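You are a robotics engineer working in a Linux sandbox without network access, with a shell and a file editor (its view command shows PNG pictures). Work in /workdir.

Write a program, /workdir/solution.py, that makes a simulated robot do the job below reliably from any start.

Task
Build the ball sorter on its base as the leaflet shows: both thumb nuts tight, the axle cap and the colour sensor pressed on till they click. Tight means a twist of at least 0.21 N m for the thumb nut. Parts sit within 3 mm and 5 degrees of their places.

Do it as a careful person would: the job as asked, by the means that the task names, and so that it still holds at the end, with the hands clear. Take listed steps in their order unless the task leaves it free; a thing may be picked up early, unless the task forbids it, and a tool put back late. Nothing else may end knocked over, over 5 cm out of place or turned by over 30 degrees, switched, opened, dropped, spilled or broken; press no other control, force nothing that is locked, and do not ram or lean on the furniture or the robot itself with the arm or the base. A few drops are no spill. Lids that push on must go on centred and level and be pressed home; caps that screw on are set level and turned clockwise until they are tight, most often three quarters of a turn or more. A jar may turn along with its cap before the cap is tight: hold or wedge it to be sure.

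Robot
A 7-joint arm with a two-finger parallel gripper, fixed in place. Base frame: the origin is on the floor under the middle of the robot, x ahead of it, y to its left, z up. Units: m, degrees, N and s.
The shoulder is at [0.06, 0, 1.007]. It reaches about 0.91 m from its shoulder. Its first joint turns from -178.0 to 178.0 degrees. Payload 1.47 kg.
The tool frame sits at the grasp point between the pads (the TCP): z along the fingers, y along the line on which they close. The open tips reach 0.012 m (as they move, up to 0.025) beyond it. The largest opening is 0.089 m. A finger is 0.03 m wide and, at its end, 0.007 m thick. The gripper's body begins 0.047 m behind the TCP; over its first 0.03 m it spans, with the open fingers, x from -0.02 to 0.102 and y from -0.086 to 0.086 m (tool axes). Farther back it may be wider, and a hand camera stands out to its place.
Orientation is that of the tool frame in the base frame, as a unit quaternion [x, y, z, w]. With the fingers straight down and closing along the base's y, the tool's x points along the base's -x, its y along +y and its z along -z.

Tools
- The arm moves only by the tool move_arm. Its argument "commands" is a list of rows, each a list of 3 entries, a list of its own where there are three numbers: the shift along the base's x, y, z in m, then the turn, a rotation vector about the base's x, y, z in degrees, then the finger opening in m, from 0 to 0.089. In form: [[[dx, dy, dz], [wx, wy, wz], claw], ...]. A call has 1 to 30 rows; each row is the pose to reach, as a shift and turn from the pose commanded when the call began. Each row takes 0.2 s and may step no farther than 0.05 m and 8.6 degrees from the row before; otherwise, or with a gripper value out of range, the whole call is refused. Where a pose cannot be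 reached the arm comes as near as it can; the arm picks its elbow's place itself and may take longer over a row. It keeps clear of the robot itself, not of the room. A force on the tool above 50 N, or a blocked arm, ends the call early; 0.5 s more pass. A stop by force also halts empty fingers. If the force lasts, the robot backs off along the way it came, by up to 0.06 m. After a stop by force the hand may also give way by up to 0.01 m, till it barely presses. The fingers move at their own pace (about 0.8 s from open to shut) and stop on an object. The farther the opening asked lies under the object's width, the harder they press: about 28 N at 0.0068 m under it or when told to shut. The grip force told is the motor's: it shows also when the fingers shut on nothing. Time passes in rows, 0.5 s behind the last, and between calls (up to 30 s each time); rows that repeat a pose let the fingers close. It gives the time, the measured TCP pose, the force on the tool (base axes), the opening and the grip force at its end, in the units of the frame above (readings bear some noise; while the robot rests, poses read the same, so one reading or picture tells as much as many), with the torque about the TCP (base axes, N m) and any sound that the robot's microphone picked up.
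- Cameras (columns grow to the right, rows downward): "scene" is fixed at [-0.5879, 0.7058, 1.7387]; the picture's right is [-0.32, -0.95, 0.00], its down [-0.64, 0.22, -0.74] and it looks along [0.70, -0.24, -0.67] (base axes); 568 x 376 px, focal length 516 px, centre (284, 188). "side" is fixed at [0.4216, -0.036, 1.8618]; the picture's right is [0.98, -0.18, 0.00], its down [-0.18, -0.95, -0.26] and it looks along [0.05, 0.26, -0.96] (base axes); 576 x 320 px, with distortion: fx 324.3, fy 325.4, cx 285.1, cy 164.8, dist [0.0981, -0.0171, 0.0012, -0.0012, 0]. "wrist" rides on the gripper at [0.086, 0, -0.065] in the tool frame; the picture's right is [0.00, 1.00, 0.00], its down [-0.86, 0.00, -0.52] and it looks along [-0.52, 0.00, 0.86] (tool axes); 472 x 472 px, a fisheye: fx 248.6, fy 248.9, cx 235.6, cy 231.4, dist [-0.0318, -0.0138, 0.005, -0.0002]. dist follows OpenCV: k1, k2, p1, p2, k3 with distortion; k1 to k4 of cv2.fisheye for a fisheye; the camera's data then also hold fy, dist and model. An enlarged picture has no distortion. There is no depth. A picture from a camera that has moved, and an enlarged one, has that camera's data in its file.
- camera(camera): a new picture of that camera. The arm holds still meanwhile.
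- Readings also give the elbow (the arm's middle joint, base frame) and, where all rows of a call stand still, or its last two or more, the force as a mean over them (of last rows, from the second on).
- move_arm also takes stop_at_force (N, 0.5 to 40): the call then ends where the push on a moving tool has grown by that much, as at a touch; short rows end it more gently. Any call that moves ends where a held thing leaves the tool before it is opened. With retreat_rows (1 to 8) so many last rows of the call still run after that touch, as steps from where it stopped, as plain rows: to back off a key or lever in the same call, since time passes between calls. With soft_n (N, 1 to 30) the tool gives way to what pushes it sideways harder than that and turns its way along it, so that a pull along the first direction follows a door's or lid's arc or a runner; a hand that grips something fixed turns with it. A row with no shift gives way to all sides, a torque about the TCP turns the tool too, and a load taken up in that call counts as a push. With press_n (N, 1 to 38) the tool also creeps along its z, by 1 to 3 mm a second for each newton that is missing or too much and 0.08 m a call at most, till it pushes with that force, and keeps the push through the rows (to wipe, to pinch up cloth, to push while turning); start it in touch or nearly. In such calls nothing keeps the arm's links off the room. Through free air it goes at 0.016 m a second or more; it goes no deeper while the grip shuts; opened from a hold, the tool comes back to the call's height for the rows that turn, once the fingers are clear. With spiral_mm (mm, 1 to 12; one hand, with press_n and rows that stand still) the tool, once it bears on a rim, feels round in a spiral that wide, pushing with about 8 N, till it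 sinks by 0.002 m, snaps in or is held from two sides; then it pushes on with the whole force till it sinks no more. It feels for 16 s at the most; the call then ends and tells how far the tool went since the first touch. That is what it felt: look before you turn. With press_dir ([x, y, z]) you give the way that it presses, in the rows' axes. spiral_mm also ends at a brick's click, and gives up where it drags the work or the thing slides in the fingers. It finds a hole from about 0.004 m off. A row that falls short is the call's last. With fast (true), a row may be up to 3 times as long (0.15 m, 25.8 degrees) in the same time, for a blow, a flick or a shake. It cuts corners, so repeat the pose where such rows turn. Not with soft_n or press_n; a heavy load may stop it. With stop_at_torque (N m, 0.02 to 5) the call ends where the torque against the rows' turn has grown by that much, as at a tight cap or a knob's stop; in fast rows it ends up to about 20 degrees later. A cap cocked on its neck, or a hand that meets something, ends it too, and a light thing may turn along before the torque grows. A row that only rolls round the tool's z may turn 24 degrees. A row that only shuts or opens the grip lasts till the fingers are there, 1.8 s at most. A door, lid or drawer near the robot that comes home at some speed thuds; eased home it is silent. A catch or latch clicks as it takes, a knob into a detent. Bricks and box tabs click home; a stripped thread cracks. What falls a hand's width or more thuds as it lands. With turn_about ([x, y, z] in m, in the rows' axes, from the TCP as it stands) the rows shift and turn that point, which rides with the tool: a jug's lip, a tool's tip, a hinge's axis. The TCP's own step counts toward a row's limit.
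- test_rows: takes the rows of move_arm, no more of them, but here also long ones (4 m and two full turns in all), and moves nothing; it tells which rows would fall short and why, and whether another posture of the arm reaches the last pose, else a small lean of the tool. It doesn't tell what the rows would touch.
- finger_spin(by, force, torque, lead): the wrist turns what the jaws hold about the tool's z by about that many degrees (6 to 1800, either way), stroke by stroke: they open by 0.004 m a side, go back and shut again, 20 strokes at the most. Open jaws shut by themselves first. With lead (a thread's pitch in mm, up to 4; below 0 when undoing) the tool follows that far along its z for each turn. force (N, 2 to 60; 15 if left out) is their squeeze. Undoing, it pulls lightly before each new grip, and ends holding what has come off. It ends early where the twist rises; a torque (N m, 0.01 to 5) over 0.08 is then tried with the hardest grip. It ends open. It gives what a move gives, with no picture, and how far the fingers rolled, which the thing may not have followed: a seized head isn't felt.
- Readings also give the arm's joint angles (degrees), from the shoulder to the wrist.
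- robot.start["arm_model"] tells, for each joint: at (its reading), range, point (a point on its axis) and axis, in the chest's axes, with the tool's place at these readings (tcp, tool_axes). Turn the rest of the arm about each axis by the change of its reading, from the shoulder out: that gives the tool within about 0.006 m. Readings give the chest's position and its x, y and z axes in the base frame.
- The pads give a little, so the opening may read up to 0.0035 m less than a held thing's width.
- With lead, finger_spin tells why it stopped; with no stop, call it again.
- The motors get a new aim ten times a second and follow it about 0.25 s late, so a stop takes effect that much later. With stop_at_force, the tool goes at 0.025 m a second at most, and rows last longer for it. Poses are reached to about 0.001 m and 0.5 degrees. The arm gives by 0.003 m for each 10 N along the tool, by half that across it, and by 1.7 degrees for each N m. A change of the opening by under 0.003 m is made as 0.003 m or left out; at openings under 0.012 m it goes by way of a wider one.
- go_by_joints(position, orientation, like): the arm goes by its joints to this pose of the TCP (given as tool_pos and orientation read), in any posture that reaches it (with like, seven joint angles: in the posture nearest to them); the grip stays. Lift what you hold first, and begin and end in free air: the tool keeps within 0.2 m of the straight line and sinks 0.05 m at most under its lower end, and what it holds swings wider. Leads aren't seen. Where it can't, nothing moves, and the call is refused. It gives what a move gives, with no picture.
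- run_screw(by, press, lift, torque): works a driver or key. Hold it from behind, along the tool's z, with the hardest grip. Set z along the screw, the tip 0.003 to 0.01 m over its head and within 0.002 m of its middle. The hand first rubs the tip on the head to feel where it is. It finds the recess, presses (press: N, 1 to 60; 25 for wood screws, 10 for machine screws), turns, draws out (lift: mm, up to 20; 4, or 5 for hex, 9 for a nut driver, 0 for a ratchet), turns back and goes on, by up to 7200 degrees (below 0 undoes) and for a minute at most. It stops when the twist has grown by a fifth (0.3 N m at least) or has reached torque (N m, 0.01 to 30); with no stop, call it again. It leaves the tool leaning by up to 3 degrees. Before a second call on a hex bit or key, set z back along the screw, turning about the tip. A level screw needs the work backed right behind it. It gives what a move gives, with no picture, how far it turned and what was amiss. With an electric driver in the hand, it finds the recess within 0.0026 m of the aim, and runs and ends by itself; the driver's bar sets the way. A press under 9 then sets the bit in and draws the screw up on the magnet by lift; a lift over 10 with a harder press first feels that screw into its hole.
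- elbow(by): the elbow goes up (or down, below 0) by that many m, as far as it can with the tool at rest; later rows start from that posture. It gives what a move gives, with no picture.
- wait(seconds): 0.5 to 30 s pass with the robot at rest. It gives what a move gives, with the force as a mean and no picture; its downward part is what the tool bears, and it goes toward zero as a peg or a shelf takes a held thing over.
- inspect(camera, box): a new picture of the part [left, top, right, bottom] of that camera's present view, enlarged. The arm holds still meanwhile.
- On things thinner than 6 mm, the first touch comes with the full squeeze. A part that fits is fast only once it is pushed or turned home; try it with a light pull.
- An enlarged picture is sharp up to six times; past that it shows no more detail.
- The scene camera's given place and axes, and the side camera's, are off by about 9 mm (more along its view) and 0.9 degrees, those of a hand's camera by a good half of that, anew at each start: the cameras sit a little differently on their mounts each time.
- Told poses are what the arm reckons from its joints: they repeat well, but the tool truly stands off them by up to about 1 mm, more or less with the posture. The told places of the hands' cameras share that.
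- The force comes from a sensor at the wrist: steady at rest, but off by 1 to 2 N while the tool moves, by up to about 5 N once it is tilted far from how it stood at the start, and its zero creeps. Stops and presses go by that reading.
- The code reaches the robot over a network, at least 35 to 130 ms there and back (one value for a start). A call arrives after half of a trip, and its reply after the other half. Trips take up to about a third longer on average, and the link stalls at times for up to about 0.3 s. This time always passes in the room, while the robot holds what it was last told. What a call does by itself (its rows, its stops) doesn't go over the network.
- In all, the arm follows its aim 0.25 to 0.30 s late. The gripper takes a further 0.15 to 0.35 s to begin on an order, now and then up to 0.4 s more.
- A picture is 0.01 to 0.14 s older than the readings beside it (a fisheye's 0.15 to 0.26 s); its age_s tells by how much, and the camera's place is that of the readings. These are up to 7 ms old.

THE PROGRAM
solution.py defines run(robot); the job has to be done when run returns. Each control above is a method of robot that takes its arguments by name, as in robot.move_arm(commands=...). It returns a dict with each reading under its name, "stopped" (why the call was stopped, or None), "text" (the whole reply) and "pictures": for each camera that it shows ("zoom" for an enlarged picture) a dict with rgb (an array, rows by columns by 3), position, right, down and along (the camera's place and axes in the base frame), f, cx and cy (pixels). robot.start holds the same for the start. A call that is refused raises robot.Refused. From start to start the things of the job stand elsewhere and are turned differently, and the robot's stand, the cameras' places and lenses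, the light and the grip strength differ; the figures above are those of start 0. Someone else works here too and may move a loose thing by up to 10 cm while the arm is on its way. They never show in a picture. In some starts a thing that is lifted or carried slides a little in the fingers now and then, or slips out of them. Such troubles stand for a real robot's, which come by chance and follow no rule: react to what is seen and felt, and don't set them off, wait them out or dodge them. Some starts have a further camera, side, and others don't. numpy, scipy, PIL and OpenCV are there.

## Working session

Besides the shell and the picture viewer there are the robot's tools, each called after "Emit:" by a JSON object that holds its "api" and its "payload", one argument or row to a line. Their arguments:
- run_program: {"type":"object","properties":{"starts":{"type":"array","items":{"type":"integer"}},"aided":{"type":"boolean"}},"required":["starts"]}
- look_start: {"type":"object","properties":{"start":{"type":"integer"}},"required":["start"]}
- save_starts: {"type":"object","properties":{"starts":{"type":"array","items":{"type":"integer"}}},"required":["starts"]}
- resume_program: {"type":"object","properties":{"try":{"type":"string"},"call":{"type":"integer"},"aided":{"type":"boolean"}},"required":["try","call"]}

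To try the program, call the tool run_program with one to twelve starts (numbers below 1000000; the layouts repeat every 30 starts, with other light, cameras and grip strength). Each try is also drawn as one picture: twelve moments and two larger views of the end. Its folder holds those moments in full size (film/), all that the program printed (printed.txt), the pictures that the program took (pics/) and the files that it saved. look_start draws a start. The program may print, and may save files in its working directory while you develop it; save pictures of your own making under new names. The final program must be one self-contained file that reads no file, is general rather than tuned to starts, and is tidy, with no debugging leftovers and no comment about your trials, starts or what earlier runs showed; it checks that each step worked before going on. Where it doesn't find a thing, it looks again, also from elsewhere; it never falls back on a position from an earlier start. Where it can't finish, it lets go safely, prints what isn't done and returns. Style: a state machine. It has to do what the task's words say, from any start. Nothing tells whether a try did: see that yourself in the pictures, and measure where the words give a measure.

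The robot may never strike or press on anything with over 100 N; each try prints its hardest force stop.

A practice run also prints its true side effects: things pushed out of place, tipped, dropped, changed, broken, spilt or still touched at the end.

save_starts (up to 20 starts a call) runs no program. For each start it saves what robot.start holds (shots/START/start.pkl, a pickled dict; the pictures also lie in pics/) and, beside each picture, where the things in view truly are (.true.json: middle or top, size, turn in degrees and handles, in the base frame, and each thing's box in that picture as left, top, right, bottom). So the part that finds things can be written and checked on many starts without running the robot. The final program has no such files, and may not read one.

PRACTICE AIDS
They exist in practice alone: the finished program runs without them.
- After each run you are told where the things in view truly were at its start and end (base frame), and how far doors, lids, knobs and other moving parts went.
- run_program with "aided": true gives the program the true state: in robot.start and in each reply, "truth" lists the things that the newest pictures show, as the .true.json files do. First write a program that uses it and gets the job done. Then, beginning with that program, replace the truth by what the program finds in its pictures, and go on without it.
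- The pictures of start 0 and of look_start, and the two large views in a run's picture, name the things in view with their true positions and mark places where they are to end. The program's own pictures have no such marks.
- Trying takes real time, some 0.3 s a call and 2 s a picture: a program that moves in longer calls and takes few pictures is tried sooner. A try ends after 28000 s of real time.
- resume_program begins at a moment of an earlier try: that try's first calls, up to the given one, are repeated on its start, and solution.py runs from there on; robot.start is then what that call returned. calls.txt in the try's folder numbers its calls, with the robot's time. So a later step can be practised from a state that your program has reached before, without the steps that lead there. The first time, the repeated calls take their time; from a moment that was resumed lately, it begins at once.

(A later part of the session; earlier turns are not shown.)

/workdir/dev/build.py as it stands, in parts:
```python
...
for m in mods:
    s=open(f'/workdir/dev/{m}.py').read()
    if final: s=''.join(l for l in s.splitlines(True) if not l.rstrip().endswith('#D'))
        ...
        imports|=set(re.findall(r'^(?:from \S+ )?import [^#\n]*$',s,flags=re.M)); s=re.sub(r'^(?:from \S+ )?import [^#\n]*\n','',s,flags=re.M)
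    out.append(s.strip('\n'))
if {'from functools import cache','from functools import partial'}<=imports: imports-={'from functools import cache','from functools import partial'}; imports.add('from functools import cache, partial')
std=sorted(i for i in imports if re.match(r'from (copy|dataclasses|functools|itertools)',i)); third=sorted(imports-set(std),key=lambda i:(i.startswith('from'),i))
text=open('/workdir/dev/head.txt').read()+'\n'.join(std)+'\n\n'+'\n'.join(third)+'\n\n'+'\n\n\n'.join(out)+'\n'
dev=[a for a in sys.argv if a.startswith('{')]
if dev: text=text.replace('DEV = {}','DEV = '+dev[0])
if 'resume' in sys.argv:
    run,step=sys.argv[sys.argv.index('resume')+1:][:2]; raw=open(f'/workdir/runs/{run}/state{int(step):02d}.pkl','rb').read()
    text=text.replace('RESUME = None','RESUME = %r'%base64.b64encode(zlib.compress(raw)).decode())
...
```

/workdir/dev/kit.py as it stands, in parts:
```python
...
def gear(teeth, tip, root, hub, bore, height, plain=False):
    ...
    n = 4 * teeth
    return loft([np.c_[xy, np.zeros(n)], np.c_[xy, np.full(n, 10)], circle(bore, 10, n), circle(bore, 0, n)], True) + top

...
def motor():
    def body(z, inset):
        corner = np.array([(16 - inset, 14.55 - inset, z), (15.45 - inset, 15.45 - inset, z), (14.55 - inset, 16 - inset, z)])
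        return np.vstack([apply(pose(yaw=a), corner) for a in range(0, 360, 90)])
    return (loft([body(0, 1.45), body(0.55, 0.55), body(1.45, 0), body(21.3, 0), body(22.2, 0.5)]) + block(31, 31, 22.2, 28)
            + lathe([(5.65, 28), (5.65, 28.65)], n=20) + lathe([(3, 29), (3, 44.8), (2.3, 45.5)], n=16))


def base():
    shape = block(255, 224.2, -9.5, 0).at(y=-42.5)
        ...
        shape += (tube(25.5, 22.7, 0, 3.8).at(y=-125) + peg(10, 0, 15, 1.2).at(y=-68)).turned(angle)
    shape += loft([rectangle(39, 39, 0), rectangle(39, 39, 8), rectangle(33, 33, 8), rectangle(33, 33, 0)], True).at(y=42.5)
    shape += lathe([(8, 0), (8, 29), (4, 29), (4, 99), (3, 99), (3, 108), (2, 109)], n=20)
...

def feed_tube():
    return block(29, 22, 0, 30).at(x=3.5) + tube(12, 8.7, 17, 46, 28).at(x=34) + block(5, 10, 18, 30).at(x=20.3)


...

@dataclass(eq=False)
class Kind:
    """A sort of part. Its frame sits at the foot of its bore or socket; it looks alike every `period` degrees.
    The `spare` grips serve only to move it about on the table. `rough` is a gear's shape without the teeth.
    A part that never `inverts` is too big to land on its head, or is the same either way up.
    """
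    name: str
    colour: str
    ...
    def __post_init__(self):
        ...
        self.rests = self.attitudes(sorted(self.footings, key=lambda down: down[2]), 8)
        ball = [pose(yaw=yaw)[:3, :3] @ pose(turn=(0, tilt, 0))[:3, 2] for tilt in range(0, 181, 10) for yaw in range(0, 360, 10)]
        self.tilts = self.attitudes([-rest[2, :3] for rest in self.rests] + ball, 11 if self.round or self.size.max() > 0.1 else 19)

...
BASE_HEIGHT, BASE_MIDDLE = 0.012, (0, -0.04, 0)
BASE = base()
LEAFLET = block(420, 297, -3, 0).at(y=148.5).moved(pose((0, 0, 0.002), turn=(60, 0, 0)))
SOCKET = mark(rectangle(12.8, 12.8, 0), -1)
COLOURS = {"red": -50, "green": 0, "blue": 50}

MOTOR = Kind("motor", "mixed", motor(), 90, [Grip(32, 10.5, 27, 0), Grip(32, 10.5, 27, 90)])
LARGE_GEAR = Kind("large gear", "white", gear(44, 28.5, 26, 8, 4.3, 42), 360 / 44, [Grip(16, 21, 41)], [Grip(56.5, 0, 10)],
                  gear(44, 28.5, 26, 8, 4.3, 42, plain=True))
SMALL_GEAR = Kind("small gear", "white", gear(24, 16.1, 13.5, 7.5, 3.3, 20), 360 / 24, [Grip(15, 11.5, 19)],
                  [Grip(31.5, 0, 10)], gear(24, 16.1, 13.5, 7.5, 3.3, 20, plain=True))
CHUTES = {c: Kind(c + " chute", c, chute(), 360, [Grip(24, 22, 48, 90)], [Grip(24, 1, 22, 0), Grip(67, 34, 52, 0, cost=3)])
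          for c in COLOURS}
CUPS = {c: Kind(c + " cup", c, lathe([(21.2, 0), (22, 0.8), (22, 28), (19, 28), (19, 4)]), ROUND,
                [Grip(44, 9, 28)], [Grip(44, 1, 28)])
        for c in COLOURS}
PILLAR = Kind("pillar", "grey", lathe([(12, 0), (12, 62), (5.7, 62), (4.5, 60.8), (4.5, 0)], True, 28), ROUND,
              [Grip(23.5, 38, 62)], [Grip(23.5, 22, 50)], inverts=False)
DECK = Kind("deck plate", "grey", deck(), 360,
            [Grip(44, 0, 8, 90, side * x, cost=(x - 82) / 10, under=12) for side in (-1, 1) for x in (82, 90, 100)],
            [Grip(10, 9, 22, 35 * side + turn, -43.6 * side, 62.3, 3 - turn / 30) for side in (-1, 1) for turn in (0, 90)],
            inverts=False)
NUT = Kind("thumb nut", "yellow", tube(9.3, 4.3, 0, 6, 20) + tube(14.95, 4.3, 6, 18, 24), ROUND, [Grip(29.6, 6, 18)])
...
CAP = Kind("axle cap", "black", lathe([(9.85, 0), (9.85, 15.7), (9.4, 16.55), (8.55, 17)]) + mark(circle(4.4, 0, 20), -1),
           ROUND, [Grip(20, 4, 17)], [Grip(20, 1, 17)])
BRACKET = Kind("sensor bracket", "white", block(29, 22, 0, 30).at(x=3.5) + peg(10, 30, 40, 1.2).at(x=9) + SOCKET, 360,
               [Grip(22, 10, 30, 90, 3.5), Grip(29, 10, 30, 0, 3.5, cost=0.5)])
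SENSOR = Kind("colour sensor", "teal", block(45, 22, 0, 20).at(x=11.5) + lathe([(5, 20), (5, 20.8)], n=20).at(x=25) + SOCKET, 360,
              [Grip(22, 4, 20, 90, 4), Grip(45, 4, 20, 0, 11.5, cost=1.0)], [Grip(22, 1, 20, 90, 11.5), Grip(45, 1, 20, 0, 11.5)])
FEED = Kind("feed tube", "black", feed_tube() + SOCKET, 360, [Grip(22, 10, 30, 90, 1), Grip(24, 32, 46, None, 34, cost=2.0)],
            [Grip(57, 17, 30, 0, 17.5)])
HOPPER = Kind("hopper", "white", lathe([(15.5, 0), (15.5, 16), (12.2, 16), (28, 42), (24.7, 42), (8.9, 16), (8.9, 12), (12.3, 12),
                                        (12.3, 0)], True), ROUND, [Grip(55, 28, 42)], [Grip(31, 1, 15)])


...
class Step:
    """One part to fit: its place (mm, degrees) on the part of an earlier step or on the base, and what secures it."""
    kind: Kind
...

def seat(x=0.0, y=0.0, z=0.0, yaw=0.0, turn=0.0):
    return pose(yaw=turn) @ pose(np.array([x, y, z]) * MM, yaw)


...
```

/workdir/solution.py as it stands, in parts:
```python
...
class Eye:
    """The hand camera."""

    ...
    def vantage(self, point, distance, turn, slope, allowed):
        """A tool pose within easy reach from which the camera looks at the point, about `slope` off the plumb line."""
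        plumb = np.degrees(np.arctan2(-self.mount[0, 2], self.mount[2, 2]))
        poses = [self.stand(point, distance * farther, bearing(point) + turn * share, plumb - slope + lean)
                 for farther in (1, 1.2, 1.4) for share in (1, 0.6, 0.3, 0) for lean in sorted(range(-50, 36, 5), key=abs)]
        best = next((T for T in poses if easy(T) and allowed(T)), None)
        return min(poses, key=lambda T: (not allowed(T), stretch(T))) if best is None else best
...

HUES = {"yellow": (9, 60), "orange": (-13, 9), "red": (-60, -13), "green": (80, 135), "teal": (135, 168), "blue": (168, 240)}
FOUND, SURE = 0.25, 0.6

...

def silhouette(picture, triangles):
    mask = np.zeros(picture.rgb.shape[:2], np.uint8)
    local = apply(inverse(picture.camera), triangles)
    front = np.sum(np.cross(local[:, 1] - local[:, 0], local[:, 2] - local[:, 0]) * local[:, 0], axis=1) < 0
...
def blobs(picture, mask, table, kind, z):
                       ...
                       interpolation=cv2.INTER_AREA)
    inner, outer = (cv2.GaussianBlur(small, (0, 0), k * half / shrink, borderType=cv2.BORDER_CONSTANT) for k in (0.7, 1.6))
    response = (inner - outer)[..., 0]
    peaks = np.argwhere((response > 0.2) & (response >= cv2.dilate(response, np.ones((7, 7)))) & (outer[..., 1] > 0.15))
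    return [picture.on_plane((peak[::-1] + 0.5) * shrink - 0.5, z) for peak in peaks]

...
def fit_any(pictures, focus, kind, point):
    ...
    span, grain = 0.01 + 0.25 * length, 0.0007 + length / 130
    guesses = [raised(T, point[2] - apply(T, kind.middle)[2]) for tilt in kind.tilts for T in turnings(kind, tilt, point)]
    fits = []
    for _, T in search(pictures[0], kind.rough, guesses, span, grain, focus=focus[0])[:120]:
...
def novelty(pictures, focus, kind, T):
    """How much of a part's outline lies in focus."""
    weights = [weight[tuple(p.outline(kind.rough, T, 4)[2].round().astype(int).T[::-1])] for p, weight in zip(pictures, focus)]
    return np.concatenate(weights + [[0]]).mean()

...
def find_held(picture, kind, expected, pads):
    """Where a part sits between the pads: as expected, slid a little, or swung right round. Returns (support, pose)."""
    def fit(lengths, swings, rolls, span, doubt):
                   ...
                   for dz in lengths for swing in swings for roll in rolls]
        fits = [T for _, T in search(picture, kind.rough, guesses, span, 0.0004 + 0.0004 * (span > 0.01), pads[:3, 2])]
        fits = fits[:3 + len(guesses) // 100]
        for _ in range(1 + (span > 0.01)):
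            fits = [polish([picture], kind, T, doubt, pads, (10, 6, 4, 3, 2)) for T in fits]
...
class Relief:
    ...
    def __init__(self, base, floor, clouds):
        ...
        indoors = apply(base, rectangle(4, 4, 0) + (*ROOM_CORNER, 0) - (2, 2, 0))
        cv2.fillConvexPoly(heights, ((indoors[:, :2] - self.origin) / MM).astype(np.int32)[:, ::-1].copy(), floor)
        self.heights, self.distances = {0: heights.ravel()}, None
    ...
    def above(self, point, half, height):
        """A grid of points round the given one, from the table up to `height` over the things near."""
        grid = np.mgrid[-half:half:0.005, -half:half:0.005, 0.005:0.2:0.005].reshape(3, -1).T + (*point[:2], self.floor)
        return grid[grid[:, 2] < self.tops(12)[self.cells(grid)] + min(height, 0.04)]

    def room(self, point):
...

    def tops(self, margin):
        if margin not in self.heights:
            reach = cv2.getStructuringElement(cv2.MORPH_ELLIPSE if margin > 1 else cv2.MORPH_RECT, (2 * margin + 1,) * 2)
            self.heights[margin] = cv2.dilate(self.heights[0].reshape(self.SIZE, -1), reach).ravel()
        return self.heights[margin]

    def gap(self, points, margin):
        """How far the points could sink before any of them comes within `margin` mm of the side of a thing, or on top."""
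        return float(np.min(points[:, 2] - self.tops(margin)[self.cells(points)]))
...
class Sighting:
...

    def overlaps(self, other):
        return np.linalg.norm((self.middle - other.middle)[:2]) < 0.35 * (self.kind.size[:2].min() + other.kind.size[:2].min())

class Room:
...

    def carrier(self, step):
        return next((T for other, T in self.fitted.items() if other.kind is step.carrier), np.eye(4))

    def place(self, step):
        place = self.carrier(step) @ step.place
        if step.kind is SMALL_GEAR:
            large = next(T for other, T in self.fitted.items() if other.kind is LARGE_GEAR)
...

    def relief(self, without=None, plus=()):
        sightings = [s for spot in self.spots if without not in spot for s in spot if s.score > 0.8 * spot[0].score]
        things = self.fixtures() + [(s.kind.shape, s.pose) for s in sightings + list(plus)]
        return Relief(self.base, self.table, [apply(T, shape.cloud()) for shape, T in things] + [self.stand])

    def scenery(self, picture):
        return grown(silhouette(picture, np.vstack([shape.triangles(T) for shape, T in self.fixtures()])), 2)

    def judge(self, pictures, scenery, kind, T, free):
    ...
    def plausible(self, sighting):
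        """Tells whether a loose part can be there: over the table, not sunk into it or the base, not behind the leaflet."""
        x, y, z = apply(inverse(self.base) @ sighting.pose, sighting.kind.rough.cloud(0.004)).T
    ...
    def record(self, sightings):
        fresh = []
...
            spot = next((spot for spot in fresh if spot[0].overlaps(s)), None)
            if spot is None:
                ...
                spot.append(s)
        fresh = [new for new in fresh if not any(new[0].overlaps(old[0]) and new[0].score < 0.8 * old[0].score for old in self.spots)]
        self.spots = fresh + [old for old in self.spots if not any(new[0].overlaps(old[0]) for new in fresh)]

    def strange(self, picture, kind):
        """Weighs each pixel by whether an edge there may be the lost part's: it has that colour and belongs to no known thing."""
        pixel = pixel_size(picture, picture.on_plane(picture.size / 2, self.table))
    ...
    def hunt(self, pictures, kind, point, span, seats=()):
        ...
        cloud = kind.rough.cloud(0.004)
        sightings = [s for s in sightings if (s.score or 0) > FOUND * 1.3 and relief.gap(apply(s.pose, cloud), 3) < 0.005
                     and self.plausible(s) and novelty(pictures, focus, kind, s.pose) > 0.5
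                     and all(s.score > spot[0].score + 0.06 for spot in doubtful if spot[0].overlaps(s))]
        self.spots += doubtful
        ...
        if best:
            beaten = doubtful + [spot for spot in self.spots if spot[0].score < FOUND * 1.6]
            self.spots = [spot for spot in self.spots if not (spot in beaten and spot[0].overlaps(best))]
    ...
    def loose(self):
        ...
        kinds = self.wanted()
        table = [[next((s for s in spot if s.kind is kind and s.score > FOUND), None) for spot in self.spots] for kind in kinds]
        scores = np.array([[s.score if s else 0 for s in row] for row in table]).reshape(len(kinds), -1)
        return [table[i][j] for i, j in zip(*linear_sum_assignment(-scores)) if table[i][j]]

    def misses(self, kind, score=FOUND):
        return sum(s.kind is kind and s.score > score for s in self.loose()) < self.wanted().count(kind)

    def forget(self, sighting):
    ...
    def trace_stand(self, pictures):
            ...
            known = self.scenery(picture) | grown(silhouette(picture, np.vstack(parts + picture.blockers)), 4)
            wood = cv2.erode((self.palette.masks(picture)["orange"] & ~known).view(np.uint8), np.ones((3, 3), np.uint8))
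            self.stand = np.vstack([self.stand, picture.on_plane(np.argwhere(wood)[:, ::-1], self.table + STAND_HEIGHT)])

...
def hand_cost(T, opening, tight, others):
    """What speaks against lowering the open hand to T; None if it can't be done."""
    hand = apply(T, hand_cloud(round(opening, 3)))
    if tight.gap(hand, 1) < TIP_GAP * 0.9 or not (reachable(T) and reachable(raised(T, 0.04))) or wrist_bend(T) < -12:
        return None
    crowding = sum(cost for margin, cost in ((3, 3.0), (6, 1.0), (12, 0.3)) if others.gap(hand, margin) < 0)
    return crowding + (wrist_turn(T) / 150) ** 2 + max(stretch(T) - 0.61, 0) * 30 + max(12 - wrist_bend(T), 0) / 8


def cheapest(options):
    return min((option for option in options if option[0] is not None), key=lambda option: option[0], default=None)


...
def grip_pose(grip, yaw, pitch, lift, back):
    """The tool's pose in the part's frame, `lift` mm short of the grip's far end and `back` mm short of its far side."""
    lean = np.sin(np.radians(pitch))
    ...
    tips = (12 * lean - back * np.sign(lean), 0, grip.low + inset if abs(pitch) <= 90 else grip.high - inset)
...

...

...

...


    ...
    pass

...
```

```bash
cd /workdir && cp -r dev tmp/dev_before_tidy && cat > tmp/e52.py <<'EOF'
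import sys; sys.path.insert(0,'/workdir/dev')
from ed import *
sub('kit',
'''    return loft([np.c_[xy, np.zeros(n)], np.c_[xy, np.full(n, 10)], circle(bore, 10, n), circle(bore, 0, n)], True) + top''',
'''    rings = [np.c_[xy, np.zeros(n)], np.c_[xy, np.full(n, 10)], circle(bore, 10, n), circle(bore, 0, n)]
    return loft(rings, True) + top''',
'''        corner = np.array([(16 - inset, 14.55 - inset, z), (15.45 - inset, 15.45 - inset, z), (14.55 - inset, 16 - inset, z)])''',
'''        corner = [(x - inset, y - inset, z) for x, y in ((16, 14.55), (15.45, 15.45), (14.55, 16))]''',
'''    return (loft([body(0, 1.45), body(0.55, 0.55), body(1.45, 0), body(21.3, 0), body(22.2, 0.5)]) + block(31, 31, 22.2, 28)
            + lathe([(5.65, 28), (5.65, 28.65)], n=20) + lathe([(3, 29), (3, 44.8), (2.3, 45.5)], n=16))''',
'''    casing = loft([body(0, 1.45), body(0.55, 0.55), body(1.45, 0), body(21.3, 0), body(22.2, 0.5)])
    return (casing + block(31, 31, 22.2, 28) + lathe([(5.65, 28), (5.65, 28.65)], n=20)
            + lathe([(3, 29), (3, 44.8), (2.3, 45.5)], n=16))''',
'''    shape += loft([rectangle(39, 39, 0), rectangle(39, 39, 8), rectangle(33, 33, 8), rectangle(33, 33, 0)], True).at(y=42.5)''',
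'''    shape += loft([rectangle(side, side, z) for side, z in ((39, 0), (39, 8), (33, 8), (33, 0))], True).at(y=42.5)''',
'def base():','def base_plate():','BASE = base()','BASE = base_plate()',
'''def feed_tube():
    return block(29, 22, 0, 30).at(x=3.5) + tube(12, 8.7, 17, 46, 28).at(x=34) + block(5, 10, 18, 30).at(x=20.3)
''','''def socket_block(length, height):
    """A block that is 22 wide and has a square socket under it, 11 from its back."""
    return block(length, 22, 0, height).at(x=length / 2 - 11) + mark(rectangle(12.8, 12.8, 0), -1)


def feed_tube():
    return socket_block(29, 30) + tube(12, 8.7, 17, 46, 28).at(x=34) + block(5, 10, 18, 30).at(x=20.3)


def axle_cap():
    return lathe([(9.85, 0), (9.85, 15.7), (9.4, 16.55), (8.55, 17)]) + mark(circle(4.4, 0, 20), -1)


def hopper():
    outside = [(15.5, 0), (15.5, 16), (12.2, 16), (28, 42)]
    return lathe(outside + [(24.7, 42), (8.9, 16), (8.9, 12), (12.3, 12), (12.3, 0)], True)
''',
'''        ball = [pose(yaw=yaw)[:3, :3] @ pose(turn=(0, tilt, 0))[:3, 2] for tilt in range(0, 181, 10) for yaw in range(0, 360, 10)]
        self.tilts = self.attitudes([-rest[2, :3] for rest in self.rests] + ball, 11 if self.round or self.size.max() > 0.1 else 19)''',
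'''        all_round = [(pose(yaw=yaw) @ pose(turn=(0, tilt, 0)))[:3, 2]
                     for tilt in range(0, 181, 10) for yaw in range(0, 360, 10)]
        self.tilts = self.attitudes([-rest[2, :3] for rest in self.rests] + all_round,
                                    11 if self.round or self.size.max() > 0.1 else 19)''',
'''    A part that never `inverts` is too big to land on its head, or is the same either way up.
''','''    A part that never `inverts` is too big to land on its head, or is the same either way up.
    `rests` are the poses in which it can lie on a table, upright first; `tilts` are all attitudes in coarse steps.
''',
'''SOCKET = mark(rectangle(12.8, 12.8, 0), -1)
''','')
between('kit','LARGE_GEAR = Kind(','@dataclass(eq=False)\nclass Step','''LARGE_GEAR = Kind("large gear", "white", gear(44, 28.5, 26, 8, 4.3, 42), 360 / 44,
                  [Grip(16, 21, 41)], [Grip(56.5, 0, 10)], gear(44, 28.5, 26, 8, 4.3, 42, plain=True))
SMALL_GEAR = Kind("small gear", "white", gear(24, 16.1, 13.5, 7.5, 3.3, 20), 360 / 24,
                  [Grip(15, 11.5, 19)], [Grip(31.5, 0, 10)], gear(24, 16.1, 13.5, 7.5, 3.3, 20, plain=True))
CHUTES = {c: Kind(c + " chute", c, chute(), 360,
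                  [Grip(24, 22, 48, 90)], [Grip(24, 1, 22, 0), Grip(67, 34, 52, 0, cost=3)]) for c in COLOURS}
CUPS = {c: Kind(c + " cup", c, lathe([(21.2, 0), (22, 0.8), (22, 28), (19, 28), (19, 4)]), ROUND,
                [Grip(44, 9, 28)], [Grip(44, 1, 28)]) for c in COLOURS}
PILLAR = Kind("pillar", "grey", lathe([(12, 0), (12, 62), (5.7, 62), (4.5, 60.8), (4.5, 0)], True, 28), ROUND,
              [Grip(23.5, 38, 62)], [Grip(23.5, 22, 50)], inverts=False)
DECK = Kind("deck plate", "grey", deck(), 360,
            [Grip(44, 0, 8, 90, side * x, cost=(x - 82) / 10, under=12) for side in (-1, 1) for x in (82, 90, 100)],
            [Grip(10, 9, 22, 35 * side + turn, -43.6 * side, 62.3, cost=3 - turn / 30)
             for side in (-1, 1) for turn in (0, 90)], inverts=False)
NUT = Kind("thumb nut", "yellow", tube(9.3, 4.3, 0, 6, 20) + tube(14.95, 4.3, 6, 18, 24), ROUND, [Grip(29.6, 6, 18)])
DISC = Kind("pocket disc", "orange", disc(), 90, [Grip(24, 15.5, 28)], inverts=False)
CAP = Kind("axle cap", "black", axle_cap(), ROUND, [Grip(20, 4, 17)], [Grip(20, 1, 17)])
BRACKET = Kind("sensor bracket", "white", socket_block(29, 30) + peg(10, 30, 40, 1.2).at(x=9), 360,
               [Grip(22, 10, 30, 90, 3.5), Grip(29, 10, 30, 0, 3.5, cost=0.5)])
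SENSOR = Kind("colour sensor", "teal", socket_block(45, 20) + lathe([(5, 20), (5, 20.8)], n=20).at(x=25), 360,
              [Grip(22, 4, 20, 90, 4), Grip(45, 4, 20, 0, 11.5, cost=1.0)],
              [Grip(22, 1, 20, 90, 11.5), Grip(45, 1, 20, 0, 11.5)])
FEED = Kind("feed tube", "black", feed_tube(), 360,
            [Grip(22, 10, 30, 90, 1), Grip(24, 32, 46, None, 34, cost=2.0)], [Grip(57, 17, 30, 0, 17.5)])
HOPPER = Kind("hopper", "white", hopper(), ROUND, [Grip(55, 28, 42)], [Grip(31, 1, 15)])


''')
sub('kit','''    """One part to fit: its place (mm, degrees) on the part of an earlier step or on the base, and what secures it."""''',
'''    """One part to fit: its place on the part of an earlier step or on the base, and what secures it."""''',
'''def seat(x=0.0, y=0.0, z=0.0, yaw=0.0, turn=0.0):
''','''def seat(x=0.0, y=0.0, z=0.0, yaw=0.0, turn=0.0):
    """A pose given in mm and then swung round the origin by `turn`. The base's origin is the axle's foot."""
''')
sub('sight','''        """A tool pose within easy reach from which the camera looks at the point, about `slope` off the plumb line."""''',
'''        """A tool pose in easy reach from which the camera looks at the point, about `slope` off the plumb line."""''',
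'''                 for farther in (1, 1.2, 1.4) for share in (1, 0.6, 0.3, 0) for lean in sorted(range(-50, 36, 5), key=abs)]''',
'''                 for farther in (1, 1.2, 1.4) for share in (1, 0.6, 0.3, 0)
                 for lean in sorted(range(-50, 36, 5), key=abs)]''',
'''    """The hand camera."""''','''    """The hand camera. `correction` leads from its pose as the robot tells it to its true pose."""''')
sub('find','''HUES = {"yellow": (9, 60), "orange": (-13, 9), "red": (-60, -13), "green": (80, 135), "teal": (135, 168), "blue": (168, 240)}
FOUND, SURE = 0.25, 0.6''','''HUES = {"red": (-60, -13), "orange": (-13, 9), "yellow": (9, 60),
        "green": (80, 135), "teal": (135, 168), "blue": (168, 240)}
FOUND, LIKELY, SURE = 0.25, 0.4, 0.6''',
'''    inner, outer = (cv2.GaussianBlur(small, (0, 0), k * half / shrink, borderType=cv2.BORDER_CONSTANT) for k in (0.7, 1.6))
''','''    inner, outer = (cv2.GaussianBlur(small, (0, 0), k * half / shrink, borderType=cv2.BORDER_CONSTANT)
                    for k in (0.7, 1.6))
''',
'''    peaks = np.argwhere((response > 0.2) & (response >= cv2.dilate(response, np.ones((7, 7)))) & (outer[..., 1] > 0.15))
''','''    highest = response >= cv2.dilate(response, np.ones((7, 7)))
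    peaks = np.argwhere(highest & (response > 0.2) & (outer[..., 1] > 0.15))
''',
'''    guesses = [raised(T, point[2] - apply(T, kind.middle)[2]) for tilt in kind.tilts for T in turnings(kind, tilt, point)]''',
'''    guesses = [raised(T, point[2] - apply(T, kind.middle)[2])
               for tilt in kind.tilts for T in turnings(kind, tilt, point)]''',
'''    weights = [weight[tuple(p.outline(kind.rough, T, 4)[2].round().astype(int).T[::-1])] for p, weight in zip(pictures, focus)]''',
'''    weights = [weight[tuple(p.outline(kind.rough, T, 4)[2].round().astype(int).T[::-1])]
               for p, weight in zip(pictures, focus)]''',
'''    """Where a part sits between the pads: as expected, slid a little, or swung right round. Returns (support, pose)."""''',
'''    """Where a part sits between the pads, as (support, pose): as expected, slid a little, or swung right round."""''',
'''        fits = [T for _, T in search(picture, kind.rough, guesses, span, 0.0004 + 0.0004 * (span > 0.01), pads[:3, 2])]
        fits = fits[:3 + len(guesses) // 100]
        for _ in range(1 + (span > 0.01)):''','''        coarseness = 2 if span > 0.01 else 1
        fits = [T for _, T in search(picture, kind.rough, guesses, span, 0.0004 * coarseness, pads[:3, 2])]
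        fits = fits[:3 + len(guesses) // 100]
        for _ in range(coarseness):''',
'''def silhouette(picture, triangles):
''','''def silhouette(picture, triangles):
    """The pixels that the triangles cover."""
''')
sub('room','''        cv2.fillConvexPoly(heights, ((indoors[:, :2] - self.origin) / MM).astype(np.int32)[:, ::-1].copy(), floor)''',
'''        cv2.fillConvexPoly(heights, ((indoors[:, :2] - self.origin) / MM).astype(np.int32)[:, ::-1].copy(), floor)''',
'''        grid = np.mgrid[-half:half:0.005, -half:half:0.005, 0.005:0.2:0.005].reshape(3, -1).T + (*point[:2], self.floor)
''','''        grid = np.mgrid[-half:half:0.005, -half:half:0.005, 0.005:0.2:0.005].reshape(3, -1).T
        grid += (*point[:2], self.floor)
''',
'''    def tops(self, margin):
        if margin not in self.heights:
            reach = cv2.getStructuringElement(cv2.MORPH_ELLIPSE if margin > 1 else cv2.MORPH_RECT, (2 * margin + 1,) * 2)
''','''    def tops(self, margin):
        """For each cell, the greatest height within `margin` mm."""
        if margin not in self.heights:
            form = cv2.MORPH_ELLIPSE if margin > 1 else cv2.MORPH_RECT
            reach = cv2.getStructuringElement(form, (2 * margin + 1,) * 2)
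''',
'''        """How far the points could sink before any of them comes within `margin` mm of the side of a thing, or on top."""''',
'''        """How far the points could sink before one of them meets a thing that is grown sideways by `margin` mm."""''',
'''        return np.linalg.norm((self.middle - other.middle)[:2]) < 0.35 * (self.kind.size[:2].min() + other.kind.size[:2].min())''',
'''        widths = self.kind.size[:2].min() + other.kind.size[:2].min()
        return np.linalg.norm((self.middle - other.middle)[:2]) < 0.35 * widths''',
'''        """Tells whether a loose part can be there: over the table, not sunk into it or the base, not behind the leaflet."""''',
'''        """Tells whether a part can be there: over the table, not sunk in it or in the base, not behind the leaflet."""''',
'''        fresh = []
        for s in sorted((s for s in sightings if (s.score or 0) > FOUND * 0.7 and self.plausible(s)), key=lambda s: -s.score):
''','''        """Sorts new sightings into spots; these replace old spots at the same places, unless they are much weaker."""
        sightings, fresh = [s for s in sightings if (s.score or 0) > FOUND * 0.7 and self.plausible(s)], []
        for s in sorted(sightings, key=lambda s: -s.score):
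''',
'''        fresh = [new for new in fresh if not any(new[0].overlaps(old[0]) and new[0].score < 0.8 * old[0].score for old in self.spots)]''',
'''        fresh = [new for new in fresh
                 if not any(new[0].overlaps(old[0]) and new[0].score < 0.8 * old[0].score for old in self.spots)]''',
'''        """Weighs each pixel by whether an edge there may be the lost part's: it has that colour and belongs to no known thing."""''',
'''        """Weighs each pixel by whether an edge there may be a lost part's: of its colour, and of no known thing."""''',
'''        sightings = [s for s in sightings if (s.score or 0) > FOUND * 1.3 and relief.gap(apply(s.pose, cloud), 3) < 0.005
                     and self.plausible(s) and novelty(pictures, focus, kind, s.pose) > 0.5
''','''        sightings = [s for s in sightings if (s.score or 0) > FOUND * 1.3 and self.plausible(s)
                     and relief.gap(apply(s.pose, cloud), 3) < 0.005 and novelty(pictures, focus, kind, s.pose) > 0.5
''','spot[0].score < FOUND * 1.6]','spot[0].score < LIKELY]',
'''        table = [[next((s for s in spot if s.kind is kind and s.score > FOUND), None) for spot in self.spots] for kind in kinds]''',
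'''        table = [[next((s for s in spot if s.kind is kind and s.score > FOUND), None) for spot in self.spots]
                 for kind in kinds]''',
'''    def misses(self, kind, score=FOUND):
''','''    def misses(self, kind, score=FOUND):
        """Tells whether fewer parts of that kind are seen so well than are still needed."""
''',
'''            wood = cv2.erode((self.palette.masks(picture)["orange"] & ~known).view(np.uint8), np.ones((3, 3), np.uint8))
            self.stand = np.vstack([self.stand, picture.on_plane(np.argwhere(wood)[:, ::-1], self.table + STAND_HEIGHT)])''',
'''            wood = self.palette.masks(picture)["orange"] & ~known
            pixels = np.argwhere(cv2.erode(wood.view(np.uint8), np.ones((3, 3), np.uint8)))[:, ::-1]
            self.stand = np.vstack([self.stand, picture.on_plane(pixels, self.table + STAND_HEIGHT)])''',
'''    def carrier(self, step):
''','''    def carrier(self, step):
        """The pose on the base of what the step's part goes onto."""
''',
'''    def place(self, step):
''','''    def place(self, step):
        """Where the step's part belongs; the small gear is turned to mesh with the large one."""
''',
'''    def relief(self, without=None, plus=()):
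''','''    def relief(self, without=None, plus=()):
        """The height map of all that is known, `without` one sighting's spot and `plus` further sightings."""
''',
'''    def scenery(self, picture):
''','''    def scenery(self, picture):
        """The pixels taken up by the sorter and the leaflet."""
''')
sub('plan','''    """What speaks against lowering the open hand to T; None if it can't be done."""
    hand = apply(T, hand_cloud(round(opening, 3)))
    if tight.gap(hand, 1) < TIP_GAP * 0.9 or not (reachable(T) and reachable(raised(T, 0.04))) or wrist_bend(T) < -12:''',
'''    """What speaks against lowering the open hand to T; None if it can't be done.

    The hand must not touch the relief `tight`, and should keep some way off the relief `others`.
    """
    hand = apply(T, hand_cloud(round(opening, 3)))
    if tight.gap(hand, 1) < TIP_GAP * 0.9 or not (reachable(T) and reachable(raised(T, 0.04))) or wrist_bend(T) < -12:''',
'''def cheapest(options):
''','''def cheapest(options):
    """The (cost, choice) of least cost; None if no option has one."""
''',
'''    """The tool's pose in the part's frame, `lift` mm short of the grip's far end and `back` mm short of its far side."""''',
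'''    """The tool's pose in the part's frame, `lift` mm short of the grip's far end and `back` mm short of its side."""''',
'''    return hand_pose(apply(pose((grip.x, grip.y, 0), yaw), tips) * MM, yaw, pitch) @ pose((0, 0, -tip_length(grip.width * MM)))''',
'''    point = apply(pose((grip.x, grip.y, 0), yaw), tips) * MM
    return hand_pose(point, yaw, pitch) @ pose((0, 0, -tip_length(grip.width * MM)))''',
'''    tools = ((yaw, pitch, up @ hand_pose((0, 0, 0), yaw, pitch)[:3, :3]) for yaw in yaws for pitch in range(-174, 180, 6))
''','''    tools = ((yaw, pitch, up @ hand_pose((0, 0, 0), yaw, pitch)[:3, :3])
             for yaw in yaws for pitch in range(-174, 180, 6))
''',
'''                    cost += endings[key][0] + grip.cost + slant(-tool[2, 2]) / 8 + abs(roll) / 3 + 20 / bite(grip, local)
                    options.append(Grasp(tool, inverse(local), width, cost + max(lift - deepest, 0) / (3 if grip.under else 6)))
''','''                    cost += endings[key][0] + grip.cost + slant(-tool[2, 2]) / 8 + abs(roll) / 3
                    cost += 20 / bite(grip, local) + max(lift - deepest, 0) / (3 if grip.under else 6)
                    options.append(Grasp(tool, inverse(local), width, cost))
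''',
'''        tool = hand_pose(np.r_[part.middle[:2], points[:, 2].min() + 0.002 + 0.015 * abs(np.sin(np.radians(pitch)))], yaw, pitch)
''','''        height = points[:, 2].min() + 0.002 + 0.015 * abs(np.sin(np.radians(pitch)))
        tool = hand_pose(np.r_[part.middle[:2], height], yaw, pitch)
''',
'''        if hand and all(relief.gap(body + way * part_way, 1) > least_gap for part_way in np.arange(distance, 0, -0.004)):''',
'''        if hand and all(relief.gap(body + way * gone, 1) > least_gap for gone in np.arange(distance, 0, -0.004)):''',
'''        for part in (s for s in room.loose() if s.kind is kind and np.linalg.norm(s.middle - room.base[:3, 3]) < 0.28):''',
'''        for part in (s for s in room.loose() if s.kind is kind and s.near(room.base[:3, 3], 0.28)):''')
sub('room','''    def overlaps(self, other):''','''    def near(self, point, distance):
        return np.linalg.norm(self.middle - point) < distance

    def overlaps(self, other):''')
sub('job','''            path = route(arm.aim, T, cloud, self.room.relief(), arm.load) if self.room else [arm.aim] + sweep(arm.aim, T)
            legs = [straight(arm.aim, path[0], 0.025)] if path[0][2, 3] > arm.aim[2, 3] + 0.002 else []
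            legs += [path[1:] + path[-1:]] + ([straight(path[-1], T, 0.02) + [T]] if path[-1][2, 3] > T[2, 3] + 0.001 else [])
            if not any(arm.follow(leg) for leg in legs):''','''            path = [arm.aim] + sweep(arm.aim, T)
            if self.room:
                path = route(arm.aim, T, cloud, self.room.relief(), arm.load)
            up = straight(arm.aim, path[0], 0.025) if path[0][2, 3] > arm.aim[2, 3] + 0.002 else []
            down = straight(path[-1], T, 0.02) + [T] if path[-1][2, 3] > T[2, 3] + 0.001 else []
            if not any(arm.follow(leg) for leg in (up, path[1:] + path[-1:], down)):''',
'''    def view(self, point, distance, half, turn=0.0, slope=0.0):
''','''    def view(self, point, distance, half, turn=0.0, slope=0.0):
        """Goes to look at a point; the picture spans `half` to either side of it."""
''',
'''    def find_base(self):
''','''    def find_base(self):
        """Looks for the base, first where the scene camera points and then to either side."""
''',
'''    def survey(self):
        room = self.room
''','''    def survey(self):
        """Finds the leaflet, the loose parts and the deck plate's stand."""
        room = self.room
''',
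'''        guesses = [room.base @ pose((x, 0.22, -BASE_HEIGHT), yaw) for x in (-0.1, 0, 0.1) for yaw in range(-12, 13, 2)]
        room.leaflet = refine([picture], LEAFLET, search(picture, LEAFLET, guesses, 0.08, 0.002)[0][1], (10, 10, 0, 0, 0, 2))
''','''        guesses = [room.base @ pose((x, 0.22, -BASE_HEIGHT), yaw) for x in (-0.1, 0, 0.1) for yaw in range(-12, 13, 2)]
        _, leaflet = search(picture, LEAFLET, guesses, 0.08, 0.002)[0]
        room.leaflet = refine([picture], LEAFLET, leaflet, (10, 10, 0, 0, 0, 2))
''',
'''        for turn, pitch, distance in ((-130, -20, 0.36), (-60, 20, 0.33), (0, 0, 0.30), (60, -15, 0.33), (130, 20, 0.36)):''',
'''        for turn, pitch, distance in CALIBRATION_VIEWS:''',
'''TRIES_PER_STEP = 16
''','''CALIBRATION_VIEWS = ((-130, -20, 0.36), (-60, 20, 0.33), (0, 0, 0.30), (60, -15, 0.33), (130, 20, 0.36))
TRIES_PER_STEP, SEARCHES_PER_LOSS = 16, 5
''','self.searches > 4:','self.searches >= SEARCHES_PER_LOSS:',
'''class GiveUp(Exception):
    pass''','''class GiveUp(Exception):
    """The job can't be taken further."""''',
'''    def next_step(self):
''','''    def next_step(self):
        """Takes up the first step of the leaflet that is not done."""
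''',
'''if np.linalg.norm(s.middle - point) < 0.03]''','''if s.near(point, 0.03)]''',
'''        """Looks for a lost part on and between things, by turns where it last was and on the base; then all over the table."""''',
'''        """Looks for a lost part: by turns where it last was and on the base, then all over the table."""''',
'''        pictures = [self.view(point, 0.42, 0.22, turn, slope) for turn, slope in ((0, 0), (40 * self.searches % 120, 20))]
''','''        pictures = [self.view(point, 0.42, 0.22), self.view(point, 0.42, 0.22, 40 * self.searches % 120, 20)]
''','room.misses(other, 0.4)','room.misses(other, LIKELY)','room.misses(kind, 0.4)','room.misses(kind, LIKELY)',
'''            pictures = [self.view(point, 0.33, 0.15, turn, slope) for turn, slope in ((0, 0), (100, 20), (-100, 20))]''',
'''            pictures = [self.view(point, 0.33, 0.15, turn, slope) for turn, slope in ((0, 0), (100, 20), (-100, 20))]''',
'''for s in room.loose() if np.linalg.norm(s.middle - self.last_seen) < 0.1}''','''for s in room.loose() if s.near(self.last_seen, 0.1)}''')
between('job','    def choose_grasp(','    def drag(','''    def grasps_for(self, part, purpose):
        """The grasps that serve to "fit" a part, to "move" it or to "turn" it, less those that have failed twice."""
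        room, kind = self.room, part.kind
        tight, others = room.relief(part, [part]), room.relief(part)
        if purpose == "fit":
            fitting = partial(placing, kind, room.place(self.step), relief=others)
            options = grasps(part, kind.grips, fitting, tight, others)
        elif purpose == "move":
            options = grasps(part, kind.all_grips, partial(laying, kind), tight, others)
        else:
            options = pinches(part, tight, others)
        return [grasp for grasp in options if self.failures(grasp) < 2]

    def failures(self, grasp):
        return sum(map(grasp.resembles, self.failed_grasps))

    def choose_grasp(self):
        """Prefers a grasp that takes the part to its place; else one to right it, clear a neighbour away or turn it."""
        room, part = self.room, self.part
        if drag_due(self): return self.drag  #D
        neighbours = [s for s in room.loose() if s is not part and s.near(part.middle, 0.1)]
        neighbours.sort(key=lambda s: np.linalg.norm(s.middle - part.middle))
        plans = [(part, "fit")] if part.upright and part.kind is self.step.kind else []
        plans += [(s, "move") for s in [part] + neighbours] + [(part, "turn")]
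        if topple_due(self): plans = [(part, "move")] + plans  #D
        for target, purpose in plans:
            options = self.grasps_for(target, purpose)
            if options:
                self.part, self.grasp = target, min(options, key=lambda grasp: grasp.cost + 2 * self.failures(grasp))
                log(self, 'grasp', target.kind.name, purpose, 'w %.0f cost %.1f lean %.0f roll %.0f' % (self.grasp.width * 1000, self.grasp.cost, slant(-self.grasp.tool[2, 2]), wrist_turn(self.grasp.tool)))  #D
                return partial(self.pick, self.carry if purpose == "fit" else self.lay_down)
        log(self, 'no grasp')  #D
        self.failed_grasps = []
        seen_all_round = part.kind in room.upset
        room.upset.add(part.kind)
        return self.drag if seen_all_round else self.locate

''')
sub('job','''    def pick(self, then):
''','''    def pick(self, then):
        """Checks from right above that the part is still there, grasps it, checks the width and lifts it."""
''',
'''        height = apply(part.pose, part.kind.shape.points)[:, 2].max() - apply(grasp.tool, hand_cloud(0.03))[:, 2].min() + 0.02
''','''        top = apply(part.pose, part.kind.shape.points)[:, 2].max()
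        height = top + 0.02 - apply(grasp.tool, hand_cloud(0.03))[:, 2].min()
''',
'''    def miss(self):
''','''    def miss(self):
        """Notes a grasp that failed and may have upset the part."""
''',
'''        """Sets the held part down in a clearing, as upright as the hand can turn it, or else lying crosswise to the arm."""''',
'''        """Sets the held part down in a clearing: upright if the hand can turn it so, else crosswise to the arm."""''',
'''            tools = {turn: pose(point, bearing(point) + turn) @ local for turn in (90, -90, 60, -60, 120, -120, 30, -30)}
            best = cheapest((cost + abs(abs(turn) - 90) / 30 + abs(wrist_turn(T) - wrist_turn(arm.pose)) / 400, T)
                            for turn, T in tools.items() if relief.gap(apply(T @ self.held, kind.shape.cloud()), 12) > -0.002
''','''            tools = [(turn, pose(point, bearing(point) + turn) @ local) for turn in LAYING_TURNS]
            best = cheapest((cost + abs(abs(turn) - 90) / 30 + abs(wrist_turn(T) - wrist_turn(arm.pose)) / 400, T)
                            for turn, T in tools if relief.gap(apply(T @ self.held, kind.shape.cloud()), 12) > -0.002
''','''CALIBRATION_VIEWS =''','''LAYING_TURNS = (90, -90, 60, -60, 120, -120, 30, -30)
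CALIBRATION_VIEWS =''',
'''        arm.follow(straight(arm.aim, raised(best[1], 0.004), 0.004) + straight(raised(best[1], 0.004), best[1], 0.001), stop_at_force=4)
''','''        above = raised(best[1], 0.004)
        arm.follow(straight(arm.aim, above, 0.004) + straight(above, best[1], 0.001), stop_at_force=4)
''',
'''    def carry(self):
        room, kind = self.room, self.step.kind
        relief = room.relief()
        way = placing(kind, room.place(self.step), self.held, self.grasp.width, relief)
''','''    def carry(self):
        """Brings the part over its place; where the hand would not fit in there, it is put down for a new grasp."""
        room, kind, relief = self.room, self.step.kind, self.room.relief()
        held = self.grasp.held if np.allclose(self.held, self.grasp.held, atol=0.0015) else self.held
        way = placing(kind, room.place(self.step), held, self.grasp.width, relief)
''',
'''    def seat(self):
        """The tool's pose when the part is as far down as it can be pushed."""
        return raised(self.room.base @ self.goal @ inverse(self.held), NUT_TRAVEL if self.step.finish == "screw" else 0)

    def seated(self):
        return self.clicked() or self.arm.pose[2, 3] - self.seat()[2, 3] < (0.0028 if self.step.finish == "click" else 0.0015)
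''','''    def thread(self):
        """The last of the part's way, which it is screwed rather than pushed."""
        return NUT_TRAVEL if self.step.finish == "screw" else 0

    def home(self):
        """The tool's pose when the part is as far down as it can be pushed."""
        return raised(self.room.base @ self.goal @ inverse(self.held), self.thread())

    def seated(self):
        slack = 0.0028 if self.step.finish == "click" else 0.0015
        return self.clicked() or self.arm.pose[2, 3] - self.home()[2, 3] < slack
''','self.seat()','self.home()',
'''        entry = self.entry - (NUT_TRAVEL if self.step.finish == "screw" else 0)''','''        entry = self.entry - self.thread()''',
'''        entered, light = max(start - 0.01, 0.005), self.step.finish == "rest"
        heights = np.r_[np.arange(start, entered, -0.0015), np.arange(entered, 0.005, -0.002 if self.step.kind is DECK else -0.004),
                        np.arange(min(start, 0.005), 0 if light else -0.016, -0.0012), [0.0] * light]
        self.arm.follow([raised(seat, height) for height in heights], stop_at_force=4 if self.step.kind is DECK else 12)
''','''        entered, light = max(start - 0.01, 0.005), self.step.finish == "rest"
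        pace, force = (0.002, 4) if self.step.kind is DECK else (0.004, 12)
        heights = np.r_[np.arange(start, entered, -0.0015), np.arange(entered, 0.005, -pace),
                        np.arange(min(start, 0.005), 0 if light else -0.016, -0.0012), [0.0] * light]
        self.arm.follow([raised(seat, height) for height in heights], stop_at_force=force)
''',
'''            arm.press(6, [about(goal, pose(yaw=yaw)) @ arm.aim for yaw in (0, 3, 6, 9, 6, 3, 0, -3, -6, -9, -6, -3, 0, 0)])''',
'''            rocking = (0, 3, 6, 9, 6, 3, 0, -3, -6, -9, -6, -3, 0, 0)
            arm.press(6, [about(goal, pose(yaw=yaw)) @ arm.aim for yaw in rocking])''',
'''            circle = [apply(pose(yaw=30 * k), (widest * MM * min(k / 8, 1), 0, 0)) for k in range(27)] + [(0, 0, 0)] * 2
            arm.press(force, [pose(shift) @ arm.aim for shift in circle])''','''            circles = [apply(pose(yaw=30 * k), (widest * MM * min(k / 8, 1), 0, 0)) for k in range(27)]
            arm.press(force, [pose(shift) @ arm.aim for shift in circles] + [arm.aim] * 2)''',
'''        """Looks whether the part is home, before and after feeling round in a spiral; else lifts it off for a new aim."""''',
'''        """Looks whether the part is home, before and after feeling round in a spiral; else lifts it off again."""''',
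'''    def release(self):
''','''    def release(self):
        """Opens the fingers a little and lifts them off the part."""
''',
'''    def secure(self):
        return self.verify if self.secured() else {"screw": self.screw, "click": self.press, "rest": self.settle}[self.step.finish]
''','''    def secure(self):
        """Branches to what the step still needs."""
        finishes = {"screw": self.screw, "click": self.press, "rest": self.settle}
        return self.verify if self.secured() else finishes[self.step.finish]
''',
'''        """Pushes the feed tube's foot up to its peg and wipes it down flat, so that it does not tip under the hopper."""''',
'''        """Pushes the feed tube's foot up to its peg and wipes it flat, so that it does not tip under the hopper."""''',
'''        tools = [behind @ pose(turn=(roll, 0, 0)) @ pose(turn=(0, -12, 0)) @ hand_pose((-0.015, 0, tip_length(0)), yaw)
                 for roll in (0, 10, -10, 20, -20, 30, -30) for yaw in (0, 180)]
        best = cheapest((cost + slant(-T[2, 2]) / 8, T) for T in tools if (cost := hand_cost(T, 0, relief, relief)) is not None)
''','''        tools = [behind @ pose(turn=(roll, 0, 0)) @ pose(turn=(0, -12, 0)) @ hand_pose((-0.015, 0, tip_length(0)), yaw)
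                 for roll in (0, 10, -10, 20, -20, 30, -30) for yaw in (0, 180)]
        best = cheapest((cost + slant(-T[2, 2]) / 8, T) for T in tools
                        if (cost := hand_cost(T, 0, relief, relief)) is not None)
''',
'''                wipe = [arm.aim] + [about(behind, seat(x=x, z=z)) @ arm.aim for x, z in ((2.5, 0), (2.5, -2), (-1, -3.5), (-4, -3.5))]
''','''                wipe = [about(behind, seat(x=x, z=z)) @ arm.aim
                        for x, z in ((0, 0), (2.5, 0), (2.5, -2), (-1, -3.5), (-4, -3.5))]
''',
'''    def verify(self):
''','''    def verify(self):
        """Looks whether the part sits at its place, and goes on only if it does and is secured."""
''',
'''        fits = [polish([picture], kind, T, (1, 1, 0, lean, lean, 2 if kind.period else 0), pose(T[:3, 3])) for T in fits]
''','''        doubt = (1, 1, 0, lean, lean, 2 if kind.period else 0)
        fits = [polish([picture], kind, T, doubt, pose(T[:3, 3])) for T in fits]
''',
'''            shape, others = step.kind.shape, [(other, U) for other, U in room.fitted.items() if other is not step]
            picture.blockers = hand + [other.kind.rough.triangles(room.base @ U) for other, U in others]
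''','''            shape = step.kind.shape
            picture.blockers = hand + [other.kind.rough.triangles(room.base @ U)
                                       for other, U in room.fitted.items() if other is not step]
''')
EOF
python3 tmp/e52.py && python3 dev/build.py final; awk 'length>120 {print FNR": "$0}' solution.py; cd tmp && cat > cmpkit.py <<'EOF'
import subprocess,sys,pickle
code='''
import sys,pickle; sys.path.insert(0,"%s")
from kit import *
pickle.dump({s.kind.name:(np.sort(s.kind.shape.points,0),len(s.kind.shape.edges),len(s.kind.tilts),len(s.kind.rests),[tuple(g.__dict__.values()) for g in s.kind.all_grips]) for s in STEPS}|{"b":(np.sort(BASE.points,0),)},open("%s","wb"))'''
for d,f in (('/workdir/dev','n.pkl'),('/workdir/tmp/dev_before_tidy','o.pkl')): subprocess.run([sys.executable,'-c',code%(d,f)])
import numpy as np
n,o=(pickle.load(open(f,'rb')) for f in ('n.pkl','o.pkl'))
print([k for k in n if not(np.allclose(n[k][0],o[k][0]) and n[k][1:]==o[k][1:])])
EOF
python3 cmpkit.py
```

```text
1064:     slid = fit((0, 0.002, 0.004, 0.007), (0, -3, 3, -6, 6, -10, 10, -15, 15, -21, 21), [0], 0.005, (1, 0.5, 1, 0.2, 3, 1))
[]
```

```bash
cd /workdir && cat > tmp/e53.py <<'EOF'
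import sys; sys.path.insert(0,'/workdir/dev')
from ed import *
sub('find','''    slid = fit((0, 0.002, 0.004, 0.007), (0, -3, 3, -6, 6, -10, 10, -15, 15, -21, 21), [0], 0.005, (1, 0.5, 1, 0.2, 3, 1))''',
'''    slight = (0, -3, 3, -6, 6, -10, 10, -15, 15, -21, 21)
    slid = fit((0, 0.002, 0.004, 0.007), slight, [0], 0.005, (1, 0.5, 1, 0.2, 3, 1))''')
sub('build','''    out.append(s.strip('\\n'))''','''    title=dict(geo='Poses, shapes and pictures',kit='The kit and the steps of the leaflet',arm='The arm',sight='Fitting outlines to pictures',find='Recognising parts',room='What stands on the table',plan='Planning grasps and paths',job='The job',dbg='dev')[m]
    s=s.strip('\\n'); out.append(('# ---- %s '%title).ljust(120,'-')+('\\n\\n\\n' if s.startswith(('def ','class ','@')) else '\\n\\n')+s)''',
'''+'\\n'.join(third)+'\\n\\n'+''','''+'\\n'.join(third)+'\\n\\n\\n'+''')
between('job','def run(robot):',None,'''def run(robot):
    job = Job(robot)
    try:
        job.run()
        print("The ball sorter is built.")
    except Exception as reason:
        print(f"Stopped: {reason!r}")
        print("Not done:", ", ".join(kind.name for kind in job.room.wanted()) if job.room else "all of it")
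        import traceback; traceback.print_exc()  #D
        job.let_go()
''')
EOF
python3 tmp/e53.py && python3 dev/build.py final && sed -n 1,26p solution.py && python3 - <<'EOF'
import ast,builtins,re
src=open('/workdir/solution.py').read(); t=ast.parse(src)
names=[n.name for n in ast.walk(t) if isinstance(n,(ast.FunctionDef,ast.ClassDef))]
names+=[x.id for n in t.body if isinstance(n,ast.Assign) for tt in n.targets for x in ast.walk(tt) if isinstance(x,ast.Name)]
print('unused',[n for n in set(names) if len(re.findall(r'\b'+n+r'\b',src))<2 and not n.startswith('__')])
top=[n.name for n in t.body if isinstance(n,(ast.FunctionDef,ast.ClassDef))]
print('dups',[n for n in set(top) if top.count(n)>1])
for f in ast.walk(t):
    if isinstance(f,ast.FunctionDef):
        st={x.id for x in ast.walk(f) if isinstance(x,ast.Name) and isinstance(x.ctx,ast.Store)}|{a.arg for a in f.args.args}
        ld={x.id for x in ast.walk(f) if isinstance(x,ast.Name) and isinstance(x.ctx,ast.Load)}
        if st-ld-{'_','self'}: print('unread',f.name,st-ld-{'_','self'})
        if st&set(top): print('shadows',f.name,st&set(top))
EOF
```

```text
"""Builds the ball sorter on its base, part by part in the leaflet's order.

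The hand camera is calibrated on the base. Parts are found by fitting models of their edges to its pictures: on the
table, between the fingers and at their places. Grasps and paths are checked against a height map of all that is
known to stand on the table. The class Job, at the end, is the state machine that ties this together.

Poses are 4 x 4 matrices in metres, angles are degrees, and the parts' drawings are given in millimetres.
"""
from copy import copy
from dataclasses import dataclass
from functools import cache, partial
from itertools import product

import cv2
import numpy as np
from scipy.optimize import least_squares, linear_sum_assignment
from scipy.spatial import ConvexHull
from scipy.spatial.transform import Rotation


# ---- Poses, shapes and pictures --------------------------------------------------------------------------------------

MM = 0.001


def pose(shift=(0, 0, 0), yaw=0.0, turn=None):
unused []
dups []
shadows circle {'radius'}
shadows outline {'run'}
unread aim {'room'}
shadows lower {'seat'}
shadows insert {'seat'}
shadows probe {'seat'}
```

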